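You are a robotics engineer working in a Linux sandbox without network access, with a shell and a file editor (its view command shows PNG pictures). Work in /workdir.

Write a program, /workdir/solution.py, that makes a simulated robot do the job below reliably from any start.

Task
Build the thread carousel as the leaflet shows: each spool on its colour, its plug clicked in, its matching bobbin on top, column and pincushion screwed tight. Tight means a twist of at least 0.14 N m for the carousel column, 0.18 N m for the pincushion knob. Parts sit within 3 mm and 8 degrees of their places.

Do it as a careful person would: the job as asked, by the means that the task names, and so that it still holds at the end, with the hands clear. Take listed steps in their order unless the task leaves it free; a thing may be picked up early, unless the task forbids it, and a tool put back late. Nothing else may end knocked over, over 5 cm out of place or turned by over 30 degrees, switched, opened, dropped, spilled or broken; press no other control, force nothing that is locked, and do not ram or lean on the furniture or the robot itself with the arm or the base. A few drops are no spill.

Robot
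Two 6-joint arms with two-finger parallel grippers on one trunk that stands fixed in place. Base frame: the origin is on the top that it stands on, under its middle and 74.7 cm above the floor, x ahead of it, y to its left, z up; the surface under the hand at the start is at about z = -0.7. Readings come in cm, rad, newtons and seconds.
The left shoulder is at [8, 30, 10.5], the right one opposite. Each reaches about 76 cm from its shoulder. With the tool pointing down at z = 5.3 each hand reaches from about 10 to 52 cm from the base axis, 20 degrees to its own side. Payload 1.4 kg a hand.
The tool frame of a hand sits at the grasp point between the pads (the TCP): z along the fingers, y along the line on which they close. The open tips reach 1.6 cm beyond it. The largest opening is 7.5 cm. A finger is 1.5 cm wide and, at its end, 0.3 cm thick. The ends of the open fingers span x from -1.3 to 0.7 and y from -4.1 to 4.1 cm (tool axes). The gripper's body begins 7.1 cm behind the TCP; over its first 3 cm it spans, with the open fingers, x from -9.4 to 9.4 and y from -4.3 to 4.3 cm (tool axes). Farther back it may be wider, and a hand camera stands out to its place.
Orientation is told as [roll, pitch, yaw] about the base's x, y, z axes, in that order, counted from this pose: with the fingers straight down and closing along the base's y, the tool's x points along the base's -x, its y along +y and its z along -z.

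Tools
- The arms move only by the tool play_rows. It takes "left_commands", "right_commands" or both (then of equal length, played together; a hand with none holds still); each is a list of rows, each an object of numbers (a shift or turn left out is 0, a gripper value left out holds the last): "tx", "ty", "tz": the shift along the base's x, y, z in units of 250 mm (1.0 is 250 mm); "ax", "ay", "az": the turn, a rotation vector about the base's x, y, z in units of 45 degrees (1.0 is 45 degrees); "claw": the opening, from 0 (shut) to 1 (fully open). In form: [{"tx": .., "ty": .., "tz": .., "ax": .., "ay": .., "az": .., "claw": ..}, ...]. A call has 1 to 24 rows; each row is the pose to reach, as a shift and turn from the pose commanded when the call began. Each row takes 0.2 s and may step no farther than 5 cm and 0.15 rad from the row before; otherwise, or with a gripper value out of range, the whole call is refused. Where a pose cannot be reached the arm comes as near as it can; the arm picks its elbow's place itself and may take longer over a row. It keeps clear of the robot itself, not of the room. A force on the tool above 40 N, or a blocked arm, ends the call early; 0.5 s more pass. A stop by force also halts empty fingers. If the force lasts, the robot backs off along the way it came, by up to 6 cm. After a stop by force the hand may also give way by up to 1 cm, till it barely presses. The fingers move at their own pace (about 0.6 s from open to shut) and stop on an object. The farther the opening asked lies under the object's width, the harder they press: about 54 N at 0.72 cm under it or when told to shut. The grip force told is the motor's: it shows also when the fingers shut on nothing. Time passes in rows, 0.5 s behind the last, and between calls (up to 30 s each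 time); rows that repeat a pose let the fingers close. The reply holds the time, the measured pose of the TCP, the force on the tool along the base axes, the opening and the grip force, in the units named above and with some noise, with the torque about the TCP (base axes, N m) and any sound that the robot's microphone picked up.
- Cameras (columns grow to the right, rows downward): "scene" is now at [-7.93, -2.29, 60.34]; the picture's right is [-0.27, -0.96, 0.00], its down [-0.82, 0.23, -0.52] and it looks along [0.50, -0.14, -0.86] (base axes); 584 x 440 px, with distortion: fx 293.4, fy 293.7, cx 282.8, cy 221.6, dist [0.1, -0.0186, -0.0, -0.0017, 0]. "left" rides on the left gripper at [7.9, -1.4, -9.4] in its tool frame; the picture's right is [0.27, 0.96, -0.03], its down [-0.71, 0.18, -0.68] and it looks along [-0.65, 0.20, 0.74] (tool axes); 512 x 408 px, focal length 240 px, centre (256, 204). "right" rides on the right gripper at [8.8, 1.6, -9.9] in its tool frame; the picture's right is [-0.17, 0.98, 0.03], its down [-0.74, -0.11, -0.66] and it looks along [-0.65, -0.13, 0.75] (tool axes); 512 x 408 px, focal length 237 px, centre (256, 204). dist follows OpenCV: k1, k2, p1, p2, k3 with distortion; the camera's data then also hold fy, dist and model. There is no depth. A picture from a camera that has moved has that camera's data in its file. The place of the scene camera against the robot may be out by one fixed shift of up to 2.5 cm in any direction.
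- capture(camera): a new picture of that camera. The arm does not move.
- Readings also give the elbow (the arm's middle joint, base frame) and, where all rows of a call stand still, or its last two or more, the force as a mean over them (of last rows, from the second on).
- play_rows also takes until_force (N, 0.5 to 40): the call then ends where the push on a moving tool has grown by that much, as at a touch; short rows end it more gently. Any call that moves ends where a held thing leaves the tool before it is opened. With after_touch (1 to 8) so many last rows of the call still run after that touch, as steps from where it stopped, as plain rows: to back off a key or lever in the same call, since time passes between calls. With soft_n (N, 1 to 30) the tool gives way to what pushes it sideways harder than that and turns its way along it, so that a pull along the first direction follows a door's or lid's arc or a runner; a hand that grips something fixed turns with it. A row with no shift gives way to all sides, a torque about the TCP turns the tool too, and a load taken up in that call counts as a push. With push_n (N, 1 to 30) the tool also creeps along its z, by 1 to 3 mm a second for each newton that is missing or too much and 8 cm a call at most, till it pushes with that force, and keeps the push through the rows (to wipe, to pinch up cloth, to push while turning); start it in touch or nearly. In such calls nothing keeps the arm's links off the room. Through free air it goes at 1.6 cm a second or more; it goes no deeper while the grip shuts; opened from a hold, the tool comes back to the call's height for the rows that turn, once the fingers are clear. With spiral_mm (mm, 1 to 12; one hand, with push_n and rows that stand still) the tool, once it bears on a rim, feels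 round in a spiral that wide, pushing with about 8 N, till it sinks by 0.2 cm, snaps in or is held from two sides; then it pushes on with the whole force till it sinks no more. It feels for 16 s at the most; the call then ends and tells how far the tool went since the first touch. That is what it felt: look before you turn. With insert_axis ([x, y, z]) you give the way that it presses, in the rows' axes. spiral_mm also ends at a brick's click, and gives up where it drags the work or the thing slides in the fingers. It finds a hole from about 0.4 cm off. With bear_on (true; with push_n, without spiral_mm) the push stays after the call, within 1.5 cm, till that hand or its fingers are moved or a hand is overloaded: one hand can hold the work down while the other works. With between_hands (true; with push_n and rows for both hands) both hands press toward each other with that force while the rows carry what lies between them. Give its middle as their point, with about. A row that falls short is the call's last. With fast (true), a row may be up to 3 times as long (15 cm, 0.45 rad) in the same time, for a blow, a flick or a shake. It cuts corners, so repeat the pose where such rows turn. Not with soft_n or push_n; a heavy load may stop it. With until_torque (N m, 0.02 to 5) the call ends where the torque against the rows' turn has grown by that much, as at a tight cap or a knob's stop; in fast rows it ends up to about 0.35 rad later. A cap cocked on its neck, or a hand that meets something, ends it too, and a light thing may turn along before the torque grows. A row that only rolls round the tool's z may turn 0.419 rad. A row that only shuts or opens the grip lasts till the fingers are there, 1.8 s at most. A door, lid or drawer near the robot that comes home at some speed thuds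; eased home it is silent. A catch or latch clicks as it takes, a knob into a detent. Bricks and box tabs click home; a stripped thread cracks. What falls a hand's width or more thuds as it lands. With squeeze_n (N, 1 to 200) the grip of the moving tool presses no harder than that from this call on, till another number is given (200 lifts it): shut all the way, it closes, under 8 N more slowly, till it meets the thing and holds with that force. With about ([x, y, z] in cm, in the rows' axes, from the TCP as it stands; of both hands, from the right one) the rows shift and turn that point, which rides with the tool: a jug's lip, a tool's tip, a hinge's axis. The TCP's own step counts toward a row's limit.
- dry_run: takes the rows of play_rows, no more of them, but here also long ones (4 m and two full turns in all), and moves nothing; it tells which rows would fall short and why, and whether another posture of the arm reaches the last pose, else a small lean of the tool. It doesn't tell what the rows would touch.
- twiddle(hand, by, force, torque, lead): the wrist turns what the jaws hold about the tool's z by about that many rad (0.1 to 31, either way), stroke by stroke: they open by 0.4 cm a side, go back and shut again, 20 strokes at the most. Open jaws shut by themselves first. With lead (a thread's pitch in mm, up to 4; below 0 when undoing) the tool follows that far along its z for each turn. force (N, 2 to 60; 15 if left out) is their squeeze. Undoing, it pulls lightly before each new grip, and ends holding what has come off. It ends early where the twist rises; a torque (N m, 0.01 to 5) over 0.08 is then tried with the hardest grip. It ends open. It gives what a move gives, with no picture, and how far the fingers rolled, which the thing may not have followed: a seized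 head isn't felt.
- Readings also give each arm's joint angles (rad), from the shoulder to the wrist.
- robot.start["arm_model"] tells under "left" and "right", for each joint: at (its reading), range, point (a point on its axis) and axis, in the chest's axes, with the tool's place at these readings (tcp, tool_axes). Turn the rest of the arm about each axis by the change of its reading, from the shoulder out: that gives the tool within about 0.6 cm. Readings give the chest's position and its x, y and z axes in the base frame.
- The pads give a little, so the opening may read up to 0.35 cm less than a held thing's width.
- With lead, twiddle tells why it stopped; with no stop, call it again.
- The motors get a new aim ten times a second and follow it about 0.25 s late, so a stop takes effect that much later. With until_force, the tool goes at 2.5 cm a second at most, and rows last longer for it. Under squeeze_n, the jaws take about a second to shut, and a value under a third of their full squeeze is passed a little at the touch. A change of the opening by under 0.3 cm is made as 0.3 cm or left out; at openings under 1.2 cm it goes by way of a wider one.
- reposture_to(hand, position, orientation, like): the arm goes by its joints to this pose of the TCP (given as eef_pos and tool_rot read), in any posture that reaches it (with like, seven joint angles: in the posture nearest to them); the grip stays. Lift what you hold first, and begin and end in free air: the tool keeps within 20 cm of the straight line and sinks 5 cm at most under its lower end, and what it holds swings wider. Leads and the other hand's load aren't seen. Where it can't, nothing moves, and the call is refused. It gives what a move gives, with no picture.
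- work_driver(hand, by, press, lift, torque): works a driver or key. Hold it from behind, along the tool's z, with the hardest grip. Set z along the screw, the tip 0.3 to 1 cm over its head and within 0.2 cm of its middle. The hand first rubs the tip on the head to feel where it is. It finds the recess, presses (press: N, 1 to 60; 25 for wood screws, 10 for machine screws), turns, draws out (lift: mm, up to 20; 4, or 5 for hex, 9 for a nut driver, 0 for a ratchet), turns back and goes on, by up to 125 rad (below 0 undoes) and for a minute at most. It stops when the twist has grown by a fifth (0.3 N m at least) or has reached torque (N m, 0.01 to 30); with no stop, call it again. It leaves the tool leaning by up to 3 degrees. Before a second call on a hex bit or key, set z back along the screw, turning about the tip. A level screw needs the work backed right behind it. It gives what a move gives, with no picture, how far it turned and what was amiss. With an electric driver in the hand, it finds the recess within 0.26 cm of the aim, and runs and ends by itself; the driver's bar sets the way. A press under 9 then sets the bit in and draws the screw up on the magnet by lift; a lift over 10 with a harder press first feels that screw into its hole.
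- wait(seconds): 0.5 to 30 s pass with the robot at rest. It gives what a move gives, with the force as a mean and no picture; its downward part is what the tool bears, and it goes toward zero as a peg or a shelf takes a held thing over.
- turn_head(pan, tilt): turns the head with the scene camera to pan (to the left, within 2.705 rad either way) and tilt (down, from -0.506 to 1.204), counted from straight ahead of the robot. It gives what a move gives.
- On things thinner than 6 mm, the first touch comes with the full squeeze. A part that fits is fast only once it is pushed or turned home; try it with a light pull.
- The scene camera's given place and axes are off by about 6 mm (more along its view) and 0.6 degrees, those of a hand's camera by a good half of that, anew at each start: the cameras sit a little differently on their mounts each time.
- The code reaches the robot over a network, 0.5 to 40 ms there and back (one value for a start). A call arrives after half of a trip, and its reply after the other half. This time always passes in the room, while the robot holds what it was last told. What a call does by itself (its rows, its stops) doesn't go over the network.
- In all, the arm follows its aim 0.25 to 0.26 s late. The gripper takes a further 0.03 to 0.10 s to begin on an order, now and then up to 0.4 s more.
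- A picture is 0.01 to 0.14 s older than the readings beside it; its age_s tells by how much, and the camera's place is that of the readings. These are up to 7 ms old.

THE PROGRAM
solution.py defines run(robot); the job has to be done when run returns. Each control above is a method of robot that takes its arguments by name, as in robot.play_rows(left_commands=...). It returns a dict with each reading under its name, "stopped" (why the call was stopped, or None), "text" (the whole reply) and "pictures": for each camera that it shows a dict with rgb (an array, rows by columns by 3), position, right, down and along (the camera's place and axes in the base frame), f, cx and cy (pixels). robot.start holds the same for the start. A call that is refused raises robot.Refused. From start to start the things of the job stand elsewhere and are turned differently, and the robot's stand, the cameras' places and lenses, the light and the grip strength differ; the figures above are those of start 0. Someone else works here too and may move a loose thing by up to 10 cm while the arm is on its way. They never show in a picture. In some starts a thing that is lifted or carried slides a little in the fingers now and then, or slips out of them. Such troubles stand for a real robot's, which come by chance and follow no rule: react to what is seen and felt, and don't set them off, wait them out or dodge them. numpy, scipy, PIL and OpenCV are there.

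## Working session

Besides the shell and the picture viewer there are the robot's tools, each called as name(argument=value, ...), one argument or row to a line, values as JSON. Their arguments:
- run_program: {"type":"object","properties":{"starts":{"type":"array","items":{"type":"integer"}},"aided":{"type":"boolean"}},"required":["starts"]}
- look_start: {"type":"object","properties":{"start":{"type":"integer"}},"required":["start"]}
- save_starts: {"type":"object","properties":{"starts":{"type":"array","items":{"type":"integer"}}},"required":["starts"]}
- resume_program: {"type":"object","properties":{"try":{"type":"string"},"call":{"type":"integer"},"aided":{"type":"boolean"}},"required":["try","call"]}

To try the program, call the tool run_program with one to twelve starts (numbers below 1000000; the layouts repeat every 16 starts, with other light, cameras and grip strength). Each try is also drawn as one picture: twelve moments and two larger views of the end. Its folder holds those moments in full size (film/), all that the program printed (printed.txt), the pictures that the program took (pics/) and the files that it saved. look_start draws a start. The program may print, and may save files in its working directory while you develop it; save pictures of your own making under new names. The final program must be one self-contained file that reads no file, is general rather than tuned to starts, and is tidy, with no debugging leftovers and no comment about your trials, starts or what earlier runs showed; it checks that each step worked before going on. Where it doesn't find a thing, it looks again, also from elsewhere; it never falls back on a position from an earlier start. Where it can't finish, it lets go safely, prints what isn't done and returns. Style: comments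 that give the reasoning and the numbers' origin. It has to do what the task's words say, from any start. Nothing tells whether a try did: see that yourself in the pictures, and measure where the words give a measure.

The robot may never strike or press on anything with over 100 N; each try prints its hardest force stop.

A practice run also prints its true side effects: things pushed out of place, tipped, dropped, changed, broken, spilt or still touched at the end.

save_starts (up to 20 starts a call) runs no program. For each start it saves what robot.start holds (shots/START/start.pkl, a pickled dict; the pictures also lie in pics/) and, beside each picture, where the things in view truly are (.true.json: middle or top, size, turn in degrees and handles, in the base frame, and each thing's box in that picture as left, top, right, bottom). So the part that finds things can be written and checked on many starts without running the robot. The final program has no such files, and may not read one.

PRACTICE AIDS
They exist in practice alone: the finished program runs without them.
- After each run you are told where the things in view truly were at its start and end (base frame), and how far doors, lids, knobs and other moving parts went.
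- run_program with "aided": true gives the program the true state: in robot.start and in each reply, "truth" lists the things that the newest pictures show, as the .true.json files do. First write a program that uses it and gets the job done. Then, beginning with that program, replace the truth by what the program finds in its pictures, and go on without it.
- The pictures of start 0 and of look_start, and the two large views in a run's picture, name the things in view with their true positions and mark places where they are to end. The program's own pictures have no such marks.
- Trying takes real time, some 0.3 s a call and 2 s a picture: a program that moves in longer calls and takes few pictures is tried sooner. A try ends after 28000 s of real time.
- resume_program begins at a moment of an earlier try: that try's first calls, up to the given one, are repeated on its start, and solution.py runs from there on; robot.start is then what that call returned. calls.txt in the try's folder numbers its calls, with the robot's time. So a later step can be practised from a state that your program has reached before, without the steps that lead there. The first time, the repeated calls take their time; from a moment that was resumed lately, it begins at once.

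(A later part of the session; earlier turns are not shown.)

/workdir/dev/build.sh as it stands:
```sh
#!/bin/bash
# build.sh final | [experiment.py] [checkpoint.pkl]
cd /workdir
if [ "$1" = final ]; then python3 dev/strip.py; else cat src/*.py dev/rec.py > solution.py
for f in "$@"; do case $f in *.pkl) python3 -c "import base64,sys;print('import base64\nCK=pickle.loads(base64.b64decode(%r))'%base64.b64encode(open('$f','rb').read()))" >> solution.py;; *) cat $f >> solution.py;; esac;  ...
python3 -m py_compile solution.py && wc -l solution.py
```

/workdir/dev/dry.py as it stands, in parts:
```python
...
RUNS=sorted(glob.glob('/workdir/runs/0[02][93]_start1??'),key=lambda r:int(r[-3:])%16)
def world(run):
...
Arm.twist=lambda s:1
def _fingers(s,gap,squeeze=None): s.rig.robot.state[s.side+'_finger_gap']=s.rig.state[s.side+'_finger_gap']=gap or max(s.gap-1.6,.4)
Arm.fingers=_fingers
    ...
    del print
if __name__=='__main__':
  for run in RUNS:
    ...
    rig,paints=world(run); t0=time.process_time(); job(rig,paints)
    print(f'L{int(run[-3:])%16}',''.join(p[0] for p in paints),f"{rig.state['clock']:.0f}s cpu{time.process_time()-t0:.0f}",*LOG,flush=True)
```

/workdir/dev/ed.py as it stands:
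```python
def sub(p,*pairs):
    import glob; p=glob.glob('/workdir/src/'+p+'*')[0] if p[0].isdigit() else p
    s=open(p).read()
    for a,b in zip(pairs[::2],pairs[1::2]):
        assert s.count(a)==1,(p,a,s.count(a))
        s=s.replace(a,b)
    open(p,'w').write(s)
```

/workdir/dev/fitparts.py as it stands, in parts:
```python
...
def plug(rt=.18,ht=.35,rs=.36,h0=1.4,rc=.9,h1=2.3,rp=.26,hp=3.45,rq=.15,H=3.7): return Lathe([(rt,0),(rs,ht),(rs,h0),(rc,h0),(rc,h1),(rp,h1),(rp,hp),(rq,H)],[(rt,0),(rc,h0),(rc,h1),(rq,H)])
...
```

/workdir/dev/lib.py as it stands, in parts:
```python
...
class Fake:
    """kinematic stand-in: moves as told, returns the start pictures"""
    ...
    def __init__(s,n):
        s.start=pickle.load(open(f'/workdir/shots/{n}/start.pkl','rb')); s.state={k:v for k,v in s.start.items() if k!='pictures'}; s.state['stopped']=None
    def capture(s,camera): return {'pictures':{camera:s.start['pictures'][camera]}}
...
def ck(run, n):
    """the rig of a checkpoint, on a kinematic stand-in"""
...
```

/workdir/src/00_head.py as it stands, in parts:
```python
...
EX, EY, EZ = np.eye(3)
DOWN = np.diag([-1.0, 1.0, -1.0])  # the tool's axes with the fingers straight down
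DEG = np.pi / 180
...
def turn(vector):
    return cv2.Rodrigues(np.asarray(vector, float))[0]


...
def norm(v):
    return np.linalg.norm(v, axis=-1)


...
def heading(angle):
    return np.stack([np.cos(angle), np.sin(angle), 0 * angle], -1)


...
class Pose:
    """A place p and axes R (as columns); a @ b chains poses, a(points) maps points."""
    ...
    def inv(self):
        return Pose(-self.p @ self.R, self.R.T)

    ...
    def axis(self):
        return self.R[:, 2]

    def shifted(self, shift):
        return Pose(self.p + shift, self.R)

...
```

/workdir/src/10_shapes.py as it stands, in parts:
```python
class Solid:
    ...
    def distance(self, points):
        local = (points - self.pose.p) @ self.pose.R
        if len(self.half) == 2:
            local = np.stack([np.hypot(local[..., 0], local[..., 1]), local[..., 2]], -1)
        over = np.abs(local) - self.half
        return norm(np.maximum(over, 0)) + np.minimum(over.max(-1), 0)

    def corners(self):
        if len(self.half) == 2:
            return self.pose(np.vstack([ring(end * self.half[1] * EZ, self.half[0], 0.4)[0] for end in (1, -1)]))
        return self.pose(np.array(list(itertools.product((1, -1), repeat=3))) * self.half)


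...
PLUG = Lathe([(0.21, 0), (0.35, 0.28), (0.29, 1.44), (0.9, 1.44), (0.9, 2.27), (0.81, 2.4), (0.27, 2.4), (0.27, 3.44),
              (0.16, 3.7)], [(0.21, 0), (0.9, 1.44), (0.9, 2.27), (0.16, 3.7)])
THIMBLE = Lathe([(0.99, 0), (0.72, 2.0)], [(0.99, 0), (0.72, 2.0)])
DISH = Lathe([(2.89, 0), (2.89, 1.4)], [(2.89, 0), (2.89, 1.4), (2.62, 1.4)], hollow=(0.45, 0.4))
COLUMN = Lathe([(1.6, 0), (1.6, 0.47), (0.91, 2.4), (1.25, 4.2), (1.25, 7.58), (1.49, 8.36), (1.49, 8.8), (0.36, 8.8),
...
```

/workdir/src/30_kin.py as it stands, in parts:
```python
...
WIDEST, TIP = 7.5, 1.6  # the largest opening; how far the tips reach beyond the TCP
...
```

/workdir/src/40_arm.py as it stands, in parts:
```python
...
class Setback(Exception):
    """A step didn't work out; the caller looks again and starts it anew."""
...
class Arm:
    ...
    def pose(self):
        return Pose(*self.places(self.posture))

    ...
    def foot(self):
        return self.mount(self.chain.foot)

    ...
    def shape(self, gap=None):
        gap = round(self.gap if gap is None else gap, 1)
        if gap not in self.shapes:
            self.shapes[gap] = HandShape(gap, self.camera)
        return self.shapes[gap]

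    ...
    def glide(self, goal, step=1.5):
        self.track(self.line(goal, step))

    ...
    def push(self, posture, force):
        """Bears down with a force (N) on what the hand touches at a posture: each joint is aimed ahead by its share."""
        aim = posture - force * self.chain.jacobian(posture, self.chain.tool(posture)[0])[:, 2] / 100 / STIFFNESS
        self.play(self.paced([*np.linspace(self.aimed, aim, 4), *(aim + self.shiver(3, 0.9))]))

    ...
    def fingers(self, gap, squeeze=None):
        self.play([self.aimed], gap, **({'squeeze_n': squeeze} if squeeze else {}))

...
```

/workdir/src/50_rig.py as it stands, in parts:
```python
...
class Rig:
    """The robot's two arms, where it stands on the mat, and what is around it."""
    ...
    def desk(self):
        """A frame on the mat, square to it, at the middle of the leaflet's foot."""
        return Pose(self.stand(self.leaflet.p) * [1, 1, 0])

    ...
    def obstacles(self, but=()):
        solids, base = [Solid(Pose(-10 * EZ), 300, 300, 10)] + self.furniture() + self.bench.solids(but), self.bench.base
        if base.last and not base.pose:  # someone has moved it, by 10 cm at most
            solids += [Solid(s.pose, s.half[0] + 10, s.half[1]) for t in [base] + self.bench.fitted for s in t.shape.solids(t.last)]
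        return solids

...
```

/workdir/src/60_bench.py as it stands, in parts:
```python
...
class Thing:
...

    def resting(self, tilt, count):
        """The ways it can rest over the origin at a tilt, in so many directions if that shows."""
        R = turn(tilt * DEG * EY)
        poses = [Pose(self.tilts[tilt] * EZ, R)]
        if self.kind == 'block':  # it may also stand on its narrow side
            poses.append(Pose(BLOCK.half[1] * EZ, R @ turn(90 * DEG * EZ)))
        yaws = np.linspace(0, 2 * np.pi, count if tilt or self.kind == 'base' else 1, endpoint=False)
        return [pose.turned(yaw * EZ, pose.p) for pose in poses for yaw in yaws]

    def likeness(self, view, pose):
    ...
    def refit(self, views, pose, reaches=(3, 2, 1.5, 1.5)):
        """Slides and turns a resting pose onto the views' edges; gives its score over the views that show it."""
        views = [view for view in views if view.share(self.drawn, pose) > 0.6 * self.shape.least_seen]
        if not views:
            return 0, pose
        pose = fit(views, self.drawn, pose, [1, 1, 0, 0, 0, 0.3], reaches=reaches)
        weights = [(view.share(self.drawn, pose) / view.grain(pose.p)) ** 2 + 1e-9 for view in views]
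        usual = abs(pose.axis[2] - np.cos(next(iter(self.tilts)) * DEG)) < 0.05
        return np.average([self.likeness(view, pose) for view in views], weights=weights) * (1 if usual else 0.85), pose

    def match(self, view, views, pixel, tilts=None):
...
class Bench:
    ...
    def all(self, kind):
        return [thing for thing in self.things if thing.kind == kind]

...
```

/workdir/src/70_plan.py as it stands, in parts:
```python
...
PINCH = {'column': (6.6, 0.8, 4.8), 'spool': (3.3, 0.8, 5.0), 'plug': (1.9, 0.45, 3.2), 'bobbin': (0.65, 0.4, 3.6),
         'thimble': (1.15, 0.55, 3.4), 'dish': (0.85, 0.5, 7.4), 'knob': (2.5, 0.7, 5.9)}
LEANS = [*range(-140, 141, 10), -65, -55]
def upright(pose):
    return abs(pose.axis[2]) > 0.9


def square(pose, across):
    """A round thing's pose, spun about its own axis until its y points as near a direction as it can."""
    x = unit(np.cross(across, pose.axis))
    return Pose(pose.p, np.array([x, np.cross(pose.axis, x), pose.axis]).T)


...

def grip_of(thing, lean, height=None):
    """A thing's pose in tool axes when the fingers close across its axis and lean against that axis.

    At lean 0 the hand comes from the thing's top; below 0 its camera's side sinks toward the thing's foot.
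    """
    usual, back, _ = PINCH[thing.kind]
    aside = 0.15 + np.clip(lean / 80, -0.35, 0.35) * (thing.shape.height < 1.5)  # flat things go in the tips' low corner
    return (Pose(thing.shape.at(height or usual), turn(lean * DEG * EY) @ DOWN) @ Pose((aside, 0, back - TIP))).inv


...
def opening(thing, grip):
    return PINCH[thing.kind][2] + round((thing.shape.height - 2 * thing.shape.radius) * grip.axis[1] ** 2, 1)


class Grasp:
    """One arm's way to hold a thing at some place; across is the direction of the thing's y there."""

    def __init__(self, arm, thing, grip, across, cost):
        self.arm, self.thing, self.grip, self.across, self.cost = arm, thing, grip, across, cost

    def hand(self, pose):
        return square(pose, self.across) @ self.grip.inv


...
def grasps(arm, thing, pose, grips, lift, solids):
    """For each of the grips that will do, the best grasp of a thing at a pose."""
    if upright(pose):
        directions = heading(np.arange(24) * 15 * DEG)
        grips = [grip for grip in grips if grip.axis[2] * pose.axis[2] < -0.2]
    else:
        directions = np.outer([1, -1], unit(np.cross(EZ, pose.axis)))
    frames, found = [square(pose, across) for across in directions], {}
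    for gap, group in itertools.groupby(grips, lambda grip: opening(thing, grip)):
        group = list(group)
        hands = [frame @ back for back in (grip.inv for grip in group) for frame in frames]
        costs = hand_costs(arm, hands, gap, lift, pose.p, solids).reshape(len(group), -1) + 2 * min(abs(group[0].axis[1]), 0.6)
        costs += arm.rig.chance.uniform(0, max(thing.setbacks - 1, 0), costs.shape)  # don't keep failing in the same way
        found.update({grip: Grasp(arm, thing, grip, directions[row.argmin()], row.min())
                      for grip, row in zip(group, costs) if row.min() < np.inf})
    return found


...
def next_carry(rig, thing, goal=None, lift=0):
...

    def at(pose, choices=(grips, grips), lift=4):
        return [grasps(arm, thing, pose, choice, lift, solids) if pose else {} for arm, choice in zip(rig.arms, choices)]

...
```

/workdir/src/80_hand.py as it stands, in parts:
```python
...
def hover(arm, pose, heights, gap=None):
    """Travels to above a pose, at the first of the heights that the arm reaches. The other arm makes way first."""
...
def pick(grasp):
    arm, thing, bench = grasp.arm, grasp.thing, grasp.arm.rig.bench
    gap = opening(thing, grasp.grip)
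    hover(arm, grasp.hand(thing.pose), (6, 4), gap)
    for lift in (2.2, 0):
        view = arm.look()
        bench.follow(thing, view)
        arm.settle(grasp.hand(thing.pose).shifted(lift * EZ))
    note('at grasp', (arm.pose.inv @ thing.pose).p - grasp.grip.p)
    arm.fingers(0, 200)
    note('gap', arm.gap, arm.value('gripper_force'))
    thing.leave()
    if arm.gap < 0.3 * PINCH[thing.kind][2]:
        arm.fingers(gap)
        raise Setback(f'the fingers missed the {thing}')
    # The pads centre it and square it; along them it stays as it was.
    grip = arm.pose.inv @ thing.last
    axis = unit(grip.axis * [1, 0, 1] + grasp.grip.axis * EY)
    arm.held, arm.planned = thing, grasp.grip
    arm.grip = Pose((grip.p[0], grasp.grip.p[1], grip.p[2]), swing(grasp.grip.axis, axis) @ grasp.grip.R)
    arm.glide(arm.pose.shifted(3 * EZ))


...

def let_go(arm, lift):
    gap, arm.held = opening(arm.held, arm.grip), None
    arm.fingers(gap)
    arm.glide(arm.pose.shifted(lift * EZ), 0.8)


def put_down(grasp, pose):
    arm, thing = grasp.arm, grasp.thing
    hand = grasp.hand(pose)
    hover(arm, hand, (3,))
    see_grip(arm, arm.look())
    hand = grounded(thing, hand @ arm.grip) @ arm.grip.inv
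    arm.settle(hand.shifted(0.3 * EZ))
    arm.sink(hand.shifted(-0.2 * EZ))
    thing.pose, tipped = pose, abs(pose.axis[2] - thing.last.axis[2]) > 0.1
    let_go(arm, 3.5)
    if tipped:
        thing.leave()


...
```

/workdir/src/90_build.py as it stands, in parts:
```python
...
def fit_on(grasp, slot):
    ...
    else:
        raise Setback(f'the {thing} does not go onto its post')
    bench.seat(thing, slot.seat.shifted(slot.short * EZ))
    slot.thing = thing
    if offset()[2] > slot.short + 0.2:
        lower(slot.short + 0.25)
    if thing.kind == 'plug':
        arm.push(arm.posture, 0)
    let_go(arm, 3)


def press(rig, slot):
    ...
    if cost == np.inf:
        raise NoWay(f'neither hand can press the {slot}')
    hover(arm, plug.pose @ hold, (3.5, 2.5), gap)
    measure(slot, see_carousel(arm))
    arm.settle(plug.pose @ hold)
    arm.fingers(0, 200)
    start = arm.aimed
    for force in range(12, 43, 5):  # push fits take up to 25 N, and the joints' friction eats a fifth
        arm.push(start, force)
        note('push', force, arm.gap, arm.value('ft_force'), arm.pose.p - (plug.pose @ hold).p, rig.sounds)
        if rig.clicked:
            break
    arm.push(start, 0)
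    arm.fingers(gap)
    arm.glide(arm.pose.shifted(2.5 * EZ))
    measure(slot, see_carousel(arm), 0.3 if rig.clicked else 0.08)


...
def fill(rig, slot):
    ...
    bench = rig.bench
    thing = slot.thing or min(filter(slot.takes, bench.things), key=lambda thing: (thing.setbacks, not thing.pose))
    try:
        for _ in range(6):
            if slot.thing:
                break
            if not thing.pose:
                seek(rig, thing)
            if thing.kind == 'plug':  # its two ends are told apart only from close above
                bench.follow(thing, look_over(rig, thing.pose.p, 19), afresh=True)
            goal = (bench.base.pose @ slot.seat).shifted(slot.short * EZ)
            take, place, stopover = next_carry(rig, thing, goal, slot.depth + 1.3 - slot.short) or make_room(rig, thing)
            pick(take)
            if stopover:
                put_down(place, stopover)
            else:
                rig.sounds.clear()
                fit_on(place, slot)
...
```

```bash
cd /workdir && cat dev/ed.py && grep -n -A32 '^class Pose' src/00_head.py | head -24 && grep -n 'opening(' src/*.py | cut -c1-60 && cat > tmp/p.py <<'EOF'
exec(open('dev/ed.py').read())
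sub('10', "[(2.89, 0), (2.89, 1.4), (2.62, 1.4)], hollow", "[(0.45, 0), (2.89, 0), (2.89, 1.4), (2.62, 1.4)], hollow")
s=open('src/70_plan.py').read()
a,b=s.index('def grip_of'),s.index('class Grasp')
s=s[:a]+'''class Grip(Pose):
    """A thing's pose in tool axes, with the opening to come with."""

    def __init__(self, pose, gap):
        super().__init__(pose.p, pose.R)
        self.gap = gap


def grip_of(thing, lean, height=None):
    """The grip in which the fingers close across a thing's axis and lean against that axis.

    At lean 0 the hand comes from the thing's top; below 0 its camera's side sinks toward the thing's foot.
    """
    usual, back, gap = PINCH[thing.kind]
    aside = 0.15 + np.clip(lean / 80, -0.35, 0.35) * (thing.shape.height < 1.5)  # flat things go in the tips' low corner
    return Grip((Pose(thing.shape.at(height or usual), turn(lean * DEG * EY) @ DOWN) @ Pose((aside, 0, back - TIP))).inv, gap)


def rough_grips(plug):
    """Shallow grips of a lying plug from any side, to fetch it out of a corner. The pads may turn it as they close."""
    frame, grips = square(plug.pose, np.cross(EZ, plug.pose.axis)), []
    for yaw, bank, lean in itertools.product(range(0, 360, 10), range(-16, 17, 8), range(-40, 41, 10)):
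        axes = Rotation.from_euler('ZXY', (yaw, bank, lean), degrees=True).as_matrix() @ DOWN
        grip = (Pose(frame(PLUG.at(PINCH['plug'][0])), axes) @ Pose((0.15 + lean / 130, 0, 0.3 - abs(bank) / 200 - TIP))).inv @ frame
        grips.append(Grip(grip, round(2.4 + (PLUG.height - 2 * PLUG.radius) * grip.axis[1] ** 2, 1)))
    return sorted(grips, key=lambda grip: grip.gap)


'''+s[b:]
open('src/70_plan.py','w').write(s)
sub('70', "lambda grip: opening(thing, grip))", "lambda grip: grip.gap)", "choices=(grips, grips), lift=4)", "choices=(grips, grips), lift=3)")
sub('80', "gap = opening(thing, grasp.grip)\n    hover(arm, grasp.hand(thing.pose), (6, 4), gap)", "hover(arm, grasp.hand(thing.pose), (6, 4, 3), grasp.grip.gap)",
    "        arm.fingers(gap)\n        raise Setback(f'the fingers missed", "        arm.fingers(grasp.grip.gap)\n        raise Setback(f'the fingers missed",
    """def let_go(arm, lift):
    gap, arm.held = opening(arm.held, arm.grip), None
    arm.fingers(gap)
    arm.glide(arm.pose.shifted(lift * EZ), 0.8)""", """def let_go(arm):
    arm.held = None
    arm.fingers(arm.planned.gap)
    arm.glide(arm.pose.shifted(3 * EZ), 0.8)""", "let_go(arm, 3.5)", "let_go(arm)")
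sub('90', "let_go(arm, 3)", "let_go(arm)",
"""        arm.push(start, force)
        note""", """        with contextlib.suppress(Setback):  # the robot takes the click for the plug's leaving the fingers, and stops
            arm.push(start, force)
        note""")
EOF
python3 tmp/p.py; cat > tmp/a.py <<'EOF'
exec(open('/workdir/dev/lib.py').read())
rig,slots=ck('027_start29',583)
B=rig.bench; t=[t for t in B.all('plug') if not t.seat][0]; solids=rig.obstacles([t]); t.setbacks=0
t0=time.time(); G=rough_grips(t); print(time.time()-t0)
for a in rig.arms: print(a.side, sorted((round(float(v.cost),1),round(float(v.grip.axis[1]),1),float(v.grip.gap)) for v in grasps(a,t,t.pose,G,3,solids).values())[:14])
print(time.time()-t0)
EOF
python3 tmp/a.py
```

```text
def sub(p,*pairs):
    import glob; p=glob.glob('/workdir/src/'+p+'*')[0] if p[0].isdigit() else p
    s=open(p).read()
    for a,b in zip(pairs[::2],pairs[1::2]):
        assert s.count(a)==1,(p,a,s.count(a))
        s=s.replace(a,b)
    open(p,'w').write(s)
52:class Pose:
53-    """A place p and axes R (as columns); a @ b chains poses, a(points) maps points."""
54-
55-    def __init__(self, p=(0, 0, 0), R=np.eye(3)):
56-        self.p, self.R = np.array(p, float), np.array(R, float)
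57-
58-    def __matmul__(self, other):
59-        return Pose(self(other.p), self.R @ other.R)
60-
61-    def __call__(self, points):
62-        return np.asarray(points) @ self.R.T + self.p
63-
64-    @property
65-    def inv(self):
66-        return Pose(-self.p @ self.R, self.R.T)
67-
68-    @property
69-    def axis(self):
70-        return self.R[:, 2]
71-
72-    def shifted(self, shift):
73-        return Pose(self.p + shift, self.R)
74-
75-    def turned(self, vector, about):
src/70_plan.py:43:    return sorted(grips, key=lambda grip: 
src/70_plan.py:46:def opening(thing, grip):
src/70_plan.py:92:    for gap, group in itertools.groupby(gr
src/80_hand.py:43:    gap = opening(thing, grasp.grip)
src/80_hand.py:80:    gap, arm.held = opening(arm.held, arm.
0.04183554649353027
left []
right [(1.9, -0.2, 2.5), (2.4, -0.4, 2.7), (2.5, -0.1, 2.4), (2.6, -0.1, 2.4), (2.7, -0.8, 3.6), (2.8, -0.4, 2.7), (3.0, -0.6, 3.0), (3.0, -0.2, 2.5), (3.1, -0.7, 3.3), (3.1, -0.6, 3.1), (3.3, -0.6, 3.0), (3.5, -0.7, 3.3), (3.5, -0.4, 2.7), (3.5, -0.4, 2.8)]
0.9163558483123779
```

```bash
cd /workdir && cat > dev/mc.py <<'EOF'
src=open('/workdir/dev/dry.py').read(); exec(src[:src.index("if __name__")])
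rng=np.random.default_rng(1); N=bad=0
CAMS=[[a.camera for a in Rig(Fake(int(n))).arms] for n in os.listdir('/workdir/shots')]
for run in RUNS[int(sys.argv[1])::2]:
    rig,paints=world(run)
    for t in rig.bench.things[2:]:
        p0=t.pose
        for k in range(4):
            for a,c in zip(rig.arms,CAMS[rng.integers(len(CAMS))]): a.camera,a.shapes=c,{}
            solids=rig.obstacles([t])
            while True:
                t.pose=p0.shifted((k>0)*rng.uniform(4,10)*heading(np.array(rng.uniform(0,7))))
                if not k or min(s.distance(x.corners()).min() for s in solids[1:] for x in t.shape.solids(t.pose))>.5: break
            grips=[grip_of(t,l) for l in LEANS if upright(t.pose) or abs(l)>=20]
            c=min([g.cost for a in rig.arms for g in grasps(a,t,t.pose,grips,3,solids).values()],default=99)
            if c>2 and t.kind=='plug': c=min([g.cost for a in rig.arms for g in grasps(a,t,t.pose,rough_grips(t),3,solids).values()]+[c])
            N+=1
            if c>50:
                bad+=1; near=min(((min(s.distance(x.corners()).min() for s in o.shape.solids(o.pose) for x in t.shape.solids(t.pose)),o.kind) for o in rig.bench.things if o is not t))
                print(f'L{int(run[-3:])%16}',k,t.kind,rig.stand.inv(t.pose.p)[:2].round(),'desk',rig.desk.inv(t.pose.p)[:2].round(),'r',min(norm(t.pose.p-a.foot) for a in rig.arms).round(),round(near[0],1),near[1],flush=True)
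        t.pose=p0
print(N,bad)
EOF
(python3 dev/mc.py 0 > tmp/mc0 2>&1 & python3 dev/mc.py 1 > tmp/mc1 2>&1; wait); cat tmp/mc0 tmp/mc1 | tail -40
```

```text
L8 3 column [ 56. -34.] desk [ -6. -21.] r 51.0 1.9 plug
L11 2 column [ 40. -33.] desk [-20. -23.] r 32.0 0.8 block
L13 1 column [ 19. -19.] desk [-34. -18.] r 17.0 2.0 knob
512 3
L5 1 bobbin [12. 27.] desk [-46.  25.] r 7.0 6.1 spool
L9 1 spool [13. 31.] desk [-45.  17.] r 7.0 11.3 bobbin
448 2
```

```bash
cd /workdir && cat > tmp/p.py <<'EOF'
exec(open('dev/ed.py').read())
sub('60', """        usual = abs(pose.axis[2] - np.cos(next(iter(self.tilts)) * DEG)) < 0.05
        return np.average([self.likeness(view, pose) for view in views], weights=weights) * (1 if usual else 0.85), pose
""", """        odds = 1 if self.as_usual(pose) else 0.9 if self.setbacks else 0.8
        return odds * np.average([self.likeness(view, pose) for view in views], weights=weights), pose
""", """    def resting(self, tilt, count):""", """    def as_usual(self, pose):
        return abs(pose.axis[2] - np.cos(next(iter(self.tilts)) * DEG)) < 0.05

    def resting(self, tilt, count):""")
sub('90', """            if thing.kind == 'plug':  # its two ends are told apart only from close above
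""", """            if thing.kind == 'plug' or not thing.as_usual(thing.pose):  # which end is which shows only from close above
""")
EOF
python3 tmp/p.py; (python3 dev/dry.py 13 8 > tmp/o1 & python3 dev/dry.py 5 11 > tmp/o2; wait); cat tmp/o1 tmp/o2 | cut -c1-420; dev/build.sh
```

```text
L5 rygb 743s cpu40 co3.1r110> co1.7r60 Sr-10/210 sp1.1r-20 sp1.9r-10 sp1.6l10 sp1.1l-20 pl3.7r-55(1.6,2.1) pl3.4r100> pl2.0r60 pl3.2r-100> pl2.0l60 pl3.1r-100> pl1.9l60 bo1.0r-20 bo1.9l-30 bo1.7l20 bo1.1l-20 th1.2r-30 di1.4r-30 kn1.2l-30 Sr-20/135
2171 solution.py
Traceback (most recent call last):
  File "/workdir/dev/dry.py", line 51, in <module>
    rig,paints=world(run); t0=time.process_time(); job(rig,paints)
                                                   ~~~^^^^^^^^^^^^
  File "/workdir/dev/dry.py", line 44, in job
    build(rig,leaflet_steps(paints))
    ~~~~~^^^^^^^^^^^^^^^^^^^^^^^^^^^
  File "/workdir/src/90_build.py", line 285, in build
    fill(rig, slot)
    ~~~~^^^^^^^^^^^
  File "/workdir/src/90_build.py", line 251, in fill
    seek(rig, thing)
    ~~~~^^^^^^^^^^^^
  File "/workdir/src/80_hand.py", line 21, in seek
    rig.bench.find_all(views, [thing])
    ~~~~~~~~~~~~~~~~~~^^^^^^^^^^^^^^^^
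  File "/workdir/src/60_bench.py", line 185, in find_all
    self.find_pale([thing for thing in things if not thing.paint], views)
    ~~~~~~~~~~~~~~^^^^^^^^^^^^^^^^^^^^^^^^^^^^^^^^^^^^^^^^^^^^^^^^^^^^^^^
  File "/workdir/src/60_bench.py", line 165, in find_pale
    for view, pixel in self.spots(views):
                       ~~~~~~~~~~^^^^^^^
  File "/workdir/src/60_bench.py", line 135, in spots
    gy, gx = np.gradient(cv2.GaussianBlur(np.log(view.image + 6) @ CREAM, (0, 0), 3))
                                                 ^^^^^^^^^^
AttributeError: 'types.SimpleNamespace' object has no attribute 'image'
Traceback (most recent call last):
  File "/workdir/dev/dry.py", line 51, in <module>
    rig,paints=world(run); t0=time.process_time(); job(rig,paints)
                                                   ~~~^^^^^^^^^^^^
  File "/workdir/dev/dry.py", line 44, in job
    build(rig,leaflet_steps(paints))
    ~~~~~^^^^^^^^^^^^^^^^^^^^^^^^^^^
  File "/workdir/src/90_build.py", line 285, in build
    fill(rig, slot)
    ~~~~^^^^^^^^^^^
  File "/workdir/src/90_build.py", line 251, in fill
    seek(rig, thing)
    ~~~~^^^^^^^^^^^^
  File "/workdir/src/80_hand.py", line 21, in seek
    rig.bench.find_all(views, [thing])
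    ~~~~~~~~~~~~~~~~~~^^^^^^^^^^^^^^^^
  File "/workdir/src/60_bench.py", line 185, in find_all
    self.find_pale([thing for thing in things if not thing.paint], views)
    ~~~~~~~~~~~~~~^^^^^^^^^^^^^^^^^^^^^^^^^^^^^^^^^^^^^^^^^^^^^^^^^^^^^^^
  File "/workdir/src/60_bench.py", line 165, in find_pale
    for view, pixel in self.spots(views):
                       ~~~~~~~~~~^^^^^^^
  File "/workdir/src/60_bench.py", line 135, in spots
    gy, gx = np.gradient(cv2.GaussianBlur(np.log(view.image + 6) @ CREAM, (0, 0), 3))
                                                 ^^^^^^^^^^
AttributeError: 'types.SimpleNamespace' object has no attribute 'image'
```

```bash
cd /workdir && sed -i 's/gap or max(s.gap-1.6,.4)/gap or max(s.gap-1.3,.4)/' dev/dry.py && (python3 dev/dry.py 13 8 > tmp/o1 2>&1 & python3 dev/dry.py 11 4 > tmp/o2 2>&1; wait); cat tmp/o1 tmp/o2 | tail -5 | cut -c1-420
```

```text
L8 rygb 739s cpu27 co4.0r-110> co2.2l60 Sr-10/175 sp1.5r-30 sp2.8l-10> sp1.7r-10 sp2.5l-40 sp1.5l-20 pl5.5r97> pl3.5r-55(1.4,2.1) pl4.0r-90> pl2.6r60 pl3.1r60(0.9,2.2) pl2.3r60 bo2.6r-40 bo1.8r-20 bo1.7l-30 bo1.1r-20 th1.2r-30 di1.0r-20 kn2.5r-20 Sr-20/125
L13 rygb 769s cpu43 co2.9r-50 Sr-10/210 sp1.4r-10 sp2.2l30 sp1.2l-20 sp1.8l-20 pl3.3l-100> pl2.2r60 pl4.3r80> pl2.9l60 pl3.5r-100> pl2.2r60 pl4.8r122s14> pl2.1r60 bo2.4l0> bo1.3r-20 bo1.2r-20 bo1.1l-20 bo1.4l-20 th1.3r-30 di0.9r-20 kn1.2r-20 Sr-20/140
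L4 rygb 713s cpu27 co2.4r60 Sr-10/210 sp1.1r-20 sp2.3l-20 sp2.7r20 sp1.1l-20 pl2.9r60 pl2.2r60 pl3.4r-100> pl2.2l60 pl3.1r-110> pl2.0l60 bo1.3l-20 bo1.4r-20 bo1.2r-10 bo1.4l-20 th1.4r20 di1.0r-20 kn1.2l-20 Sr-20/145
L11 rygb 733s cpu43 co3.4r70 Sr0/220 sp1.1r-20 sp1.5r-20 sp1.2r-10 sp3.5r-40> sp1.0r-10 pl3.7r94> pl1.9r60 pl3.8r-100> pl2.2r60 pl3.5r-110> pl2.4l60 pl2.1r60 bo1.2l-20 bo1.6l-20 bo1.2l-20 bo0.9r-10 th1.2r20 di1.0r-20 kn1.1r-20 Sr-10/185
```

```bash
cd /workdir && dev/build.sh
```

```text
2171 solution.py
```

run_program(
  starts=[45,20,21,22,23],
  aided=true,
)

```text
start 45: the program ran to its end; ended at 1006 s after 624 calls; force stops 0; side effects: none; picture: runs/028_start45/film.png
truly, at the start (base frame, cm): carousel base middle [39.1, -9.4, 1.5], turned -10.0 degrees; red silk spool middle [25.7, -0.7, 1.5], turned 77.0 degrees; red silk bobbin middle [37.7, 30.3, -0.1], turned 77.0 degrees; yellow silk spool middle [37.0, 8.7, 1.5], turned -128.0 degrees; yellow silk bobbin middle [19.7, 5.2, -0.1], turned -125.0 degrees; green silk spool middle [42.1, 24.0, 1.5], turned -129.0 degrees; green silk bobbin middle [42.7, 36.9, -0.1], turned -140.0 degrees; blue silk spool middle [19.8, 19.5, 1.5], turned 86.0 degrees; blue silk bobbin middle [30.1, 19.3, -0.1], turned 74.0 degrees; quilting thimble middle [14.5, 1.8, 0.4], turned 67.0 degrees; brass dish middle [29.2, -50.4, 0.0], turned 49.0 degrees; bobbin plug middle [46.0, -27.1, 0.1], turned -53.0 degrees; bobbin plug middle [44.8, -31.6, 0.1], turned -42.0 degrees; bobbin plug middle [14.3, -6.6, 0.1], turned -73.0 degrees; bobbin plug middle [13.0, -28.9, 0.1], turned -137.0 degrees; carousel column middle [13.6, -13.5, 0.8], turned -7.0 degrees
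truly, at the end (base frame, cm): carousel base middle [39.1, -9.4, 1.5], turned -11.0 degrees; red silk spool middle [43.9, -12.1, 3.5], turned 32.0 degrees; yellow silk spool middle [43.1, -5.7, 3.5], turned 86.0 degrees; yellow silk bobbin middle [19.7, 5.2, -0.1], turned -125.0 degrees; green silk spool middle [36.7, -4.3, 3.5], turned -173.0 degrees; blue silk spool middle [33.5, -10.1, 3.5], turned 85.0 degrees; blue silk bobbin middle [30.1, 19.3, -0.1], turned 74.0 degrees; quilting thimble middle [14.5, 1.8, 0.4], turned 67.0 degrees; brass dish middle [29.2, -50.4, 0.0], turned 49.0 degrees; bobbin plug middle [43.1, -5.7, 6.3], turned 145.0 degrees; bobbin plug middle [43.9, -12.1, 6.3], turned -80.0 degrees; bobbin plug middle [36.8, -4.3, 6.4], turned 159.0 degrees; bobbin plug middle [13.0, -28.9, 0.1], turned -137.0 degrees; carousel column middle [39.1, -9.4, 6.4], turned -151.0 degrees; pincushion knob middle [17.6, -22.2, 1.7], turned -2.0 degrees; plug block middle [32.7, -28.3, 0.3], turned -142.0 degrees
Setback: the plug is not where it was.
Setback: the plug is not to be found.
Setback: the right arm finds no free way.
Setback: the right arm finds no free way.
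Setback: the right arm finds no free way.
Setback: the right arm finds no free way.
Setback: the right arm finds no free way.
Stopped: the right arm finds no free way.
Not done: blue plug, red bobbin, yellow bobbin, green bobbin, blue bobbin, thimble, dish, knob.
real 901 in calls 741 cpu 144 calls 624

start 20: the program ran to its end; ended at 1548 s after 930 calls; force stops 0; side effects: none; picture: runs/028_start20/film.png
truly, at the start (base frame, cm): carousel base middle [31.1, -4.9, 2.0], turned -109.0 degrees; red silk spool middle [14.9, 9.1, 2.0], turned -36.0 degrees; red silk bobbin middle [38.0, 33.3, 0.3], turned 157.0 degrees; yellow silk spool middle [29.7, 33.6, 2.0], turned 16.0 degrees; yellow silk bobbin middle [27.1, -16.6, 0.3], turned -14.0 degrees; green silk spool middle [15.4, -27.9, 2.0], turned -28.0 degrees; green silk bobbin middle [27.2, 8.3, 0.3], turned -10.0 degrees; blue silk spool middle [34.4, 13.5, 2.0], turned 153.0 degrees; blue silk bobbin middle [54.2, 25.2, 0.3], turned -83.0 degrees; quilting thimble middle [44.4, -35.2, 0.8], turned -168.0 degrees; brass dish middle [18.7, -15.6, 0.5], turned 18.0 degrees; bobbin plug middle [47.3, -28.6, 0.6], turned 24.0 degrees; bobbin plug middle [39.2, -19.6, 0.6], turned -158.0 degrees; bobbin plug middle [23.0, -28.8, 0.6], turned -52.0 degrees; bobbin plug middle [19.1, 2.2, 0.6], turned 172.0 degrees; carousel column middle [44.9, -6.4, 1.3], turned 131.0 degrees
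truly, at the end (base frame, cm): carousel base middle [31.1, -4.9, 2.0], turned -109.0 degrees; red silk spool middle [27.7, -9.4, 4.0], turned -51.0 degrees; red silk bobbin middle [27.7, -9.4, 7.8], turned 115.0 degrees; yellow silk spool middle [34.3, -9.4, 4.0], turned -29.0 degrees; yellow silk bobbin middle [34.3, -9.4, 7.8], turned -58.0 degrees; green silk spool middle [36.5, -3.3, 4.0], turned -46.0 degrees; green silk bobbin middle [36.6, -3.3, 7.8], turned -46.0 degrees; blue silk spool middle [31.3, 0.7, 4.0], turned 75.0 degrees; blue silk bobbin middle [31.3, 0.8, 7.8], turned -158.0 degrees; quilting thimble middle [25.9, -3.0, 2.8], turned 87.0 degrees; brass dish middle [31.2, -4.9, 11.3], turned 63.0 degrees; bobbin plug middle [27.7, -9.4, 6.7], turned 166.0 degrees; bobbin plug middle [36.5, -3.3, 6.7], turned -59.0 degrees; bobbin plug middle [31.3, 0.7, 6.7], turned 151.0 degrees; bobbin plug middle [34.3, -9.4, 6.7], turned -66.0 degrees; carousel column middle [31.1, -4.9, 6.9], turned -63.0 degrees
Setback: the plug is not where it was.
Setback: the green bobbin does not go onto its post.
The carousel is built.
real 1718 in calls 1594 cpu 105 calls 930

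start 21: the program ran to its end; ended at 1586 s after 949 calls; force stops 0; side effects: none; picture: runs/028_start21/film.png
truly, at the start (base frame, cm): carousel base middle [35.2, -3.8, 1.3], turned -83.0 degrees; red silk bobbin middle [22.0, 0.1, -0.3], turned 127.0 degrees; yellow silk spool middle [49.9, -15.0, 1.4], turned 157.0 degrees; yellow silk bobbin middle [48.0, 3.0, -0.3], turned 167.0 degrees; green silk spool middle [19.3, 22.3, 1.4], turned 89.0 degrees; green silk bobbin middle [17.1, 25.9, -0.3], turned 81.0 degrees; blue silk spool middle [36.8, 18.4, 1.4], turned -7.0 degrees; blue silk bobbin middle [32.0, 7.7, -0.3], turned 37.0 degrees; quilting thimble middle [40.2, -34.0, 0.2], turned 128.0 degrees; brass dish middle [58.4, -36.2, -0.2], turned -117.0 degrees; bobbin plug middle [31.9, -18.4, -0.1], turned 46.0 degrees; bobbin plug middle [40.4, -27.8, -0.1], turned -128.0 degrees; bobbin plug middle [46.4, -22.0, -0.1], turned -11.0 degrees; bobbin plug middle [15.5, -24.6, -0.1], turned 82.0 degrees; carousel column middle [11.7, -3.6, 0.6], turned 169.0 degrees; pincushion knob middle [41.7, 25.9, 1.6], turned 155.0 degrees
truly, at the end (base frame, cm): carousel base middle [35.2, -4.0, 1.3], turned -84.0 degrees; red silk spool middle [34.1, -9.5, 3.4], turned -60.0 degrees; red silk bobbin middle [34.1, -9.4, 7.2], turned 126.0 degrees; yellow silk spool middle [40.0, -6.8, 3.4], turned 173.0 degrees; yellow silk bobbin middle [40.0, -6.8, 7.2], turned -135.0 degrees; green silk spool middle [39.5, -0.3, 3.4], turned -119.0 degrees; green silk bobbin middle [39.5, -0.3, 7.2], turned 113.0 degrees; blue silk spool middle [32.9, 1.1, 3.4], turned -50.0 degrees; blue silk bobbin middle [32.9, 1.1, 7.2], turned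 52.0 degrees; quilting thimble middle [29.7, -4.5, 2.2], turned 142.0 degrees; brass dish middle [35.2, -4.0, 10.6], turned -69.0 degrees; bobbin plug middle [40.0, -6.8, 6.1], turned -85.0 degrees; bobbin plug middle [39.5, -0.3, 6.1], turned 49.0 degrees; bobbin plug middle [32.9, 1.1, 6.1], turned -115.0 degrees; bobbin plug middle [34.1, -9.5, 6.1], turned -142.0 degrees; carousel column middle [35.2, -4.0, 6.3], turned -81.0 degrees
Setback: the column slipped out of the fingers.
Setback: the right arm stopped: row 1 (row 1: the arm can't take that pose from this posture; short by 0.0 cm and 0.07 rad).
Setback: the plug is not where it was.
Setback: the right arm stopped: row 1 (row 1: the arm can't take that pose from this posture; short by 0.0 cm and 0.052 rad).
Setback: the right arm stopped: row 1 (row 1: the arm can't take that pose from this posture; short by 0.0 cm and 0.052 rad).
Setback: the right arm stopped: row 1 (row 1: the arm can't take that pose from this posture; short by 0.0 cm and 0.052 rad).
The carousel is built.
real 1717 in calls 1595 cpu 101 calls 949

start 22: the program ran to its end; ended at 1567 s after 908 calls; force stops 0; side effects: none; picture: runs/028_start22/film.png
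truly, at the start (base frame, cm): carousel base middle [36.7, 15.2, 2.1], turned -107.0 degrees; red silk bobbin middle [26.1, 28.8, 0.5], turned 95.0 degrees; yellow silk spool middle [48.3, 8.1, 2.1], turned 29.0 degrees; yellow silk bobbin middle [45.7, 37.7, 0.5], turned 52.0 degrees; green silk bobbin middle [16.0, 20.4, 0.5], turned -160.0 degrees; blue silk spool middle [47.4, -2.8, 2.1], turned -119.0 degrees; blue silk bobbin middle [48.4, 27.2, 0.5], turned 103.0 degrees; quilting thimble middle [30.3, -3.2, 1.0], turned -21.0 degrees; brass dish middle [38.4, -32.3, 0.6], turned -21.0 degrees; bobbin plug middle [45.8, -14.4, 0.7], turned 129.0 degrees; bobbin plug middle [42.4, -21.5, 0.7], turned -122.0 degrees; bobbin plug middle [34.6, 1.5, 0.7], turned 176.0 degrees; bobbin plug middle [24.0, 1.5, 0.7], turned -154.0 degrees; carousel column middle [15.7, -4.9, 1.4], turned -54.0 degrees; pincushion knob middle [32.8, 44.8, 2.3], turned -146.0 degrees; plug block middle [36.7, -11.6, 0.9], turned -97.0 degrees
truly, at the end (base frame, cm): carousel base middle [36.7, 15.2, 2.1], turned -109.0 degrees; red silk spool middle [33.4, 10.7, 4.1], turned 51.0 degrees; red silk bobbin middle [33.4, 10.7, 8.0], turned 52.0 degrees; yellow silk spool middle [39.9, 10.6, 4.1], turned 11.0 degrees; yellow silk bobbin middle [39.9, 10.6, 8.0], turned 7.0 degrees; green silk spool middle [42.1, 16.9, 4.1], turned -95.0 degrees; green silk bobbin middle [42.1, 16.9, 8.0], turned -176.0 degrees; blue silk spool middle [36.8, 20.8, 4.1], turned -167.0 degrees; blue silk bobbin middle [36.9, 20.8, 8.0], turned 119.0 degrees; quilting thimble middle [31.4, 17.0, 3.0], turned 9.0 degrees; brass dish middle [36.7, 15.2, 11.4], turned 54.0 degrees; bobbin plug middle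 [36.8, 20.8, 6.9], turned -68.0 degrees; bobbin plug middle [39.9, 10.6, 6.8], turned -70.0 degrees; bobbin plug middle [33.4, 10.7, 6.8], turned -140.0 degrees; carousel column middle [36.7, 15.2, 7.1], turned -71.0 degrees; pincushion knob middle [36.7, 15.2, 13.6], turned 154.0 degrees
Setback: the column does not go onto its post.
Setback: the plug is not where it was.
The carousel is built.
real 1762 in calls 1667 cpu 81 calls 908

start 23: the program ran to its end; ended at 1560 s after 880 calls; force stops 0; side effects: none; picture: runs/028_start23/film.png
truly, at the start (base frame, cm): carousel base middle [37.1, -0.4, 2.2], turned -87.0 degrees; red silk spool middle [27.8, 17.3, 2.2], turned -39.0 degrees; red silk bobbin middle [31.4, 25.9, 0.6], turned 20.0 degrees; yellow silk spool middle [40.5, 31.6, 2.2], turned -40.0 degrees; yellow silk bobbin middle [34.3, 36.8, 0.6], turned -119.0 degrees; green silk spool middle [43.8, 18.3, 2.2], turned -88.0 degrees; green silk bobbin middle [19.6, 15.2, 0.6], turned 157.0 degrees; blue silk spool middle [14.4, -23.9, 2.2], turned 101.0 degrees; blue silk bobbin middle [43.0, 12.1, 0.6], turned 13.0 degrees; quilting thimble middle [37.7, 22.3, 1.0], turned -139.0 degrees; brass dish middle [28.2, -12.6, 0.7], turned -119.0 degrees; bobbin plug middle [26.4, -23.3, 0.8], turned -104.0 degrees; bobbin plug middle [18.6, -12.1, 0.8], turned 56.0 degrees; bobbin plug middle [43.3, -19.4, 0.8], turned 166.0 degrees; bobbin plug middle [50.7, -25.9, 0.8], turned -168.0 degrees; carousel column middle [28.0, -33.8, 1.5], turned 101.0 degrees
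truly, at the end (base frame, cm): carousel base middle [37.0, -0.5, 2.2], turned -89.0 degrees; red silk spool middle [35.4, -5.9, 4.2], turned -83.0 degrees; red silk bobbin middle [35.4, -5.9, 8.1], turned -40.0 degrees; yellow silk spool middle [41.6, -3.6, 4.2], turned -52.0 degrees; yellow silk bobbin middle [41.7, -3.6, 8.1], turned -149.0 degrees; green silk spool middle [41.5, 3.0, 4.2], turned -77.0 degrees; green silk bobbin middle [41.5, 2.9, 8.1], turned 127.0 degrees; blue silk spool middle [35.2, 4.8, 4.2], turned -109.0 degrees; blue silk bobbin middle [35.2, 4.7, 8.1], turned -17.0 degrees; quilting thimble middle [31.5, -0.7, 3.0], turned -5.0 degrees; brass dish middle [37.0, -0.4, 11.5], turned -145.0 degrees; bobbin plug middle [35.4, -5.9, 7.0], turned -69.0 degrees; bobbin plug middle [41.5, 3.0, 6.9], turned 60.0 degrees; bobbin plug middle [41.6, -3.6, 6.9], turned -85.0 degrees; carousel column middle [37.0, -0.5, 7.1], turned -63.0 degrees; pincushion knob middle [37.0, -0.5, 13.6], turned -126.0 degrees
The carousel is built.
real 1634 in calls 1529 cpu 84 calls 880
```

```bash
cd /workdir && dev/s 028 | cut -c1-150 | grep -v -e ' plan plug [0-9]' -e 'align -\?\.[24] ' | head -150
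```

```text
== 028_start20
96 SEEK plug 13 ((.83), ([49.27, -24.45, .85]), ([.87, -.49, -.1])) None 
413 follow plug .9 [.09 .1 -.] 178.19 True 
450 follow plug .18 [.39 -.07 .] 113.51 True 
450 SETBACK the plug is not where it was 
496 SEEK plug 14 ((.51), ([24.92, -25.6 , .85]), ([-.26, -.96, -.1])) [49.27 -24.45 .85] 
617 lower 0 [.2 .08 1.32] .85 [3.5, 2.3, 5.1] @green bobbin
628 lower 0 [.01 .05 1.35] .85 [1.5, 2.3, 5.4] @green bobbin
644 lower 0 [.18 -.16 1.29] .85 [1.1, 2.3, 3.3] @green bobbin
656 lower 0 [.06 .01 1.31] .85 [.7, .9, 5.0] @green bobbin
670 lower 0 [.03 .02 1.27] .85 [-2.9, -2.1, 1.5] @green bobbin
674 SETBACK the green bobbin does not go onto its post 
750 align 0 [.18 .08 2.35] [-.01 -. 1.] [.01 -.05 .25] @thimble
== 028_start21
77 reply play_rows stopped in row 3 (right hand): the held thing left the tool; the commanded pose is now the measured one {'stopped  @column
77 SETBACK the column slipped out of the fingers 
86 SEEK column 1 ((.72), ([14.44, -8.69, 1.53]), ([-.8 , -.59, -.02])) [12.69 -9.56 1.55] 
175 reply play_rows None {'right hand out of reach, approached as far as the arm can': "row 1 (row 1: the arm can't take that pose fro @column
175 SETBACK the right arm stopped: row 1 (row 1: the arm can't take that pose from this posture; short by .0 cm and .07 rad) 
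255 lower 0 [-.05 .1 2.16] 1.95 [-1.7, -1.6, .8] @yellow spool
289 lower 0 [.01 -.14 2.47] 1.95 [2.1, -.1, 2.7] @green spool
349 UNSETTLED [.15 .05 .34] @red plug
350 at grasp [-.12 . .37] @red plug
358 grip plug .56 .57 [-.01 .01 -.01] [.24 4.92 -.34] 1.62 
389 follow plug .06 [-.55 -.67 .] .99 True 
389 SETBACK the plug is not where it was 
492 follow plug .83 [-.72 .12 -.] 1.83 True 
516 align 0 [.16 -.08 2.25] [-.01 -.02 1.] [-.11 -.19 -.3] @green plug
519 align 0 [-.07 .05 .02] [. -.01 1.] [-.13 -.16 -.27] @green plug
542 SEEK plug 1 ((.82), ([51.78, -25.52, .85]), ([.33, .94, -.1])) [46.92 -17.5 .85] 
545 follow plug .81 [-.06 .12 -.] 177.73 True 
558 align 0 [.03 .09 2.78] [. -.01 1.] [.05 -.13 -.33] @blue plug
877 reply play_rows None {'right hand out of reach, approached as far as the arm can': "row 1 (row 1: the arm can't take that pose fro @knob
877 SETBACK the right arm stopped: row 1 (row 1: the arm can't take that pose from this posture; short by .0 cm and .05 rad) 
900 reply play_rows None {'right hand out of reach, approached as far as the arm can': "row 1 (row 1: the arm can't take that pose fro @knob
900 SETBACK the right arm stopped: row 1 (row 1: the arm can't take that pose from this posture; short by .0 cm and .05 rad) 
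923 reply play_rows None {'right hand out of reach, approached as far as the arm can': "row 1 (row 1: the arm can't take that pose fro @knob
923 SETBACK the right arm stopped: row 1 (row 1: the arm can't take that pose from this posture; short by .0 cm and .05 rad) 
== 028_start22
74 lower 0 [.03 .23 1.11] .8 [4.6, 3.9, .6] @column
85 UNSETTLED [-.11 -.07 -.7] @column
89 UNSETTLED [-.15 .18 .52] @column
92 lower 0 [.12 -. .92] .8 [-10.0, -6.7, -1.7] @column
102 lower 0 [.16 .19 1.01] .8 [11.9, 7.4, 2.1] @column
105 UNSETTLED [.13 .08 .61] @column
109 UNSETTLED [-.14 -.04 -.43] @column
117 UNSETTLED [.1 .17 -.45] @column
120 lower 0 [-.08 .02 .91] .8 [9.1, 5.2, 1.7] @column
136 lower 0 [-.02 .07 .94] .8 [-2.3, -1.2, -.9] @column
139 UNSETTLED [-.11 -.08 .46] @column
140 SETBACK the column does not go onto its post 
169 UNSETTLED [-.04 -.03 -1.07] @column
173 UNSETTLED [. .08 1.19] @column
177 UNSETTLED [-.04 .03 -.4] @column
248 tighten .61 [.01, -.04, .66] [1. -11. 9. 14. 15. 71.] 
278 UNSETTLED [.13 -.05 .36] @yellow spool
292 lower 0 [.27 -.14 2.31] 1.95 [3.0, -2.4, 4.6] @yellow spool
301 lower 0 [.22 . 2.33] 1.95 [-4.3, 1.8, 2.7] @yellow spool
333 lower 0 [.09 .04 .38] .25 [2.0, -1.6, 1.3] @green spool
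408 align 0 [.04 .2 2.67] [.01 .01 1.] [.1 .06 -.32] @red plug
411 align 0 [-.05 -.04 -.09] [.01 . 1.] [.08 .03 -.26] @red plug
436 follow plug .03 [.02 -.04 .] 1.44 True 
436 SETBACK the plug is not where it was 
477 UNSETTLED [-.02 -.05 -.33] @yellow plug
481 UNSETTLED [-.02 .08 -.33] @yellow plug
560 SEEK plug 1 ((.82), ([45.04, -10.99, .85]), ([-.07, .99, -.1])) [42.67 -17.44 .85] 
650 lower 0 [.23 -.18 1.32] .85 [1.3, -1.1, 5.1] @yellow bobbin
662 lower 0 [.28 -.22 1.29] .85 [.0, .0, 4.5] @yellow bobbin
727 follow thimble .37 [.01 -.02 -.] .0 True 
770 UNSETTLED [.05 -.13 -.4] @dish
== 028_start23
164 tighten .60 [.11, .05, .66] [3. -23. 22. -31. -21. 66.] 
208 UNSETTLED [.04 .12 -.34] @yellow spool
212 UNSETTLED [.01 -.23 .37] @yellow spool
508 align 0 [-.38 -.3 2.23] [-.03 -. 1.] [.07 -. -.28] @blue plug
512 align 0 [-. .12 .05] [-. .01 1.] [.02 -.04 -.3] @blue plug
516 align 0 [.11 .1 -.04] [-. -. 1.] [.02 .01 -.31] @blue plug
518 align 0 [.11 .02 -.01] [-.01 -.01 1.] [.03 -. -.24] @blue plug
677 UNSETTLED [.04 .02 -.32] @dish
731 UNSETTLED [.03 .08 -.32] @knob
== 028_start45
99 SEEK plug 14 ((.60), ([46.22, -26.95, .85]), ([-.28, -.95, -.1])) None 
245 UNSETTLED [-.03 .04 .37] @yellow spool
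342 align 0 [.05 -.1 -.02] [.01 .02 1.] [-.05 .01 -.23] @red plug
345 align 0 [-.08 .04 -.11] [. -.01 1.] [-.01 .01 -.24] @red plug
362 push 27 .42 [.6, .6, 23.4] [-.23 -.12 -.9] ['snap'] 
378 UNSETTLED [.13 -.02 .56] @yellow plug
379 at grasp [-.45 -.16 .31] @yellow plug
385 SLID plug .73 .77 [.1 .01 .08] [.18 .91 -.26] 1.58 
463 align 0 [-. .37 2.49] [.02 . 1.] [.01 -.06 -.24] @green plug
466 align 0 [.02 .16 -.08] [. -. 1.] [. -.04 -.27] @green plug
493 follow plug .08 [-.83 -.27 .] 105.80 True 
493 SETBACK the plug is not where it was 
540 SEEK plug 14 None [46.22 -26.95 .85] 
540 SETBACK the plug is not to be found 
592 SEEK plug 16 ((.55), ([13.22, -29.13, .85]), ([.18, -.98, -.1])) [46.22 -26.95 .85] 
599 SETBACK the right arm finds no free way 
602 follow plug .59 [.07 -.3 .] 166.61 True 
604 SETBACK the right arm finds no free way 
609 SETBACK the right arm finds no free way 
614 SETBACK the right arm finds no free way 
619 SETBACK the right arm finds no free way 
624 SETBACK the right arm finds no free way 
```

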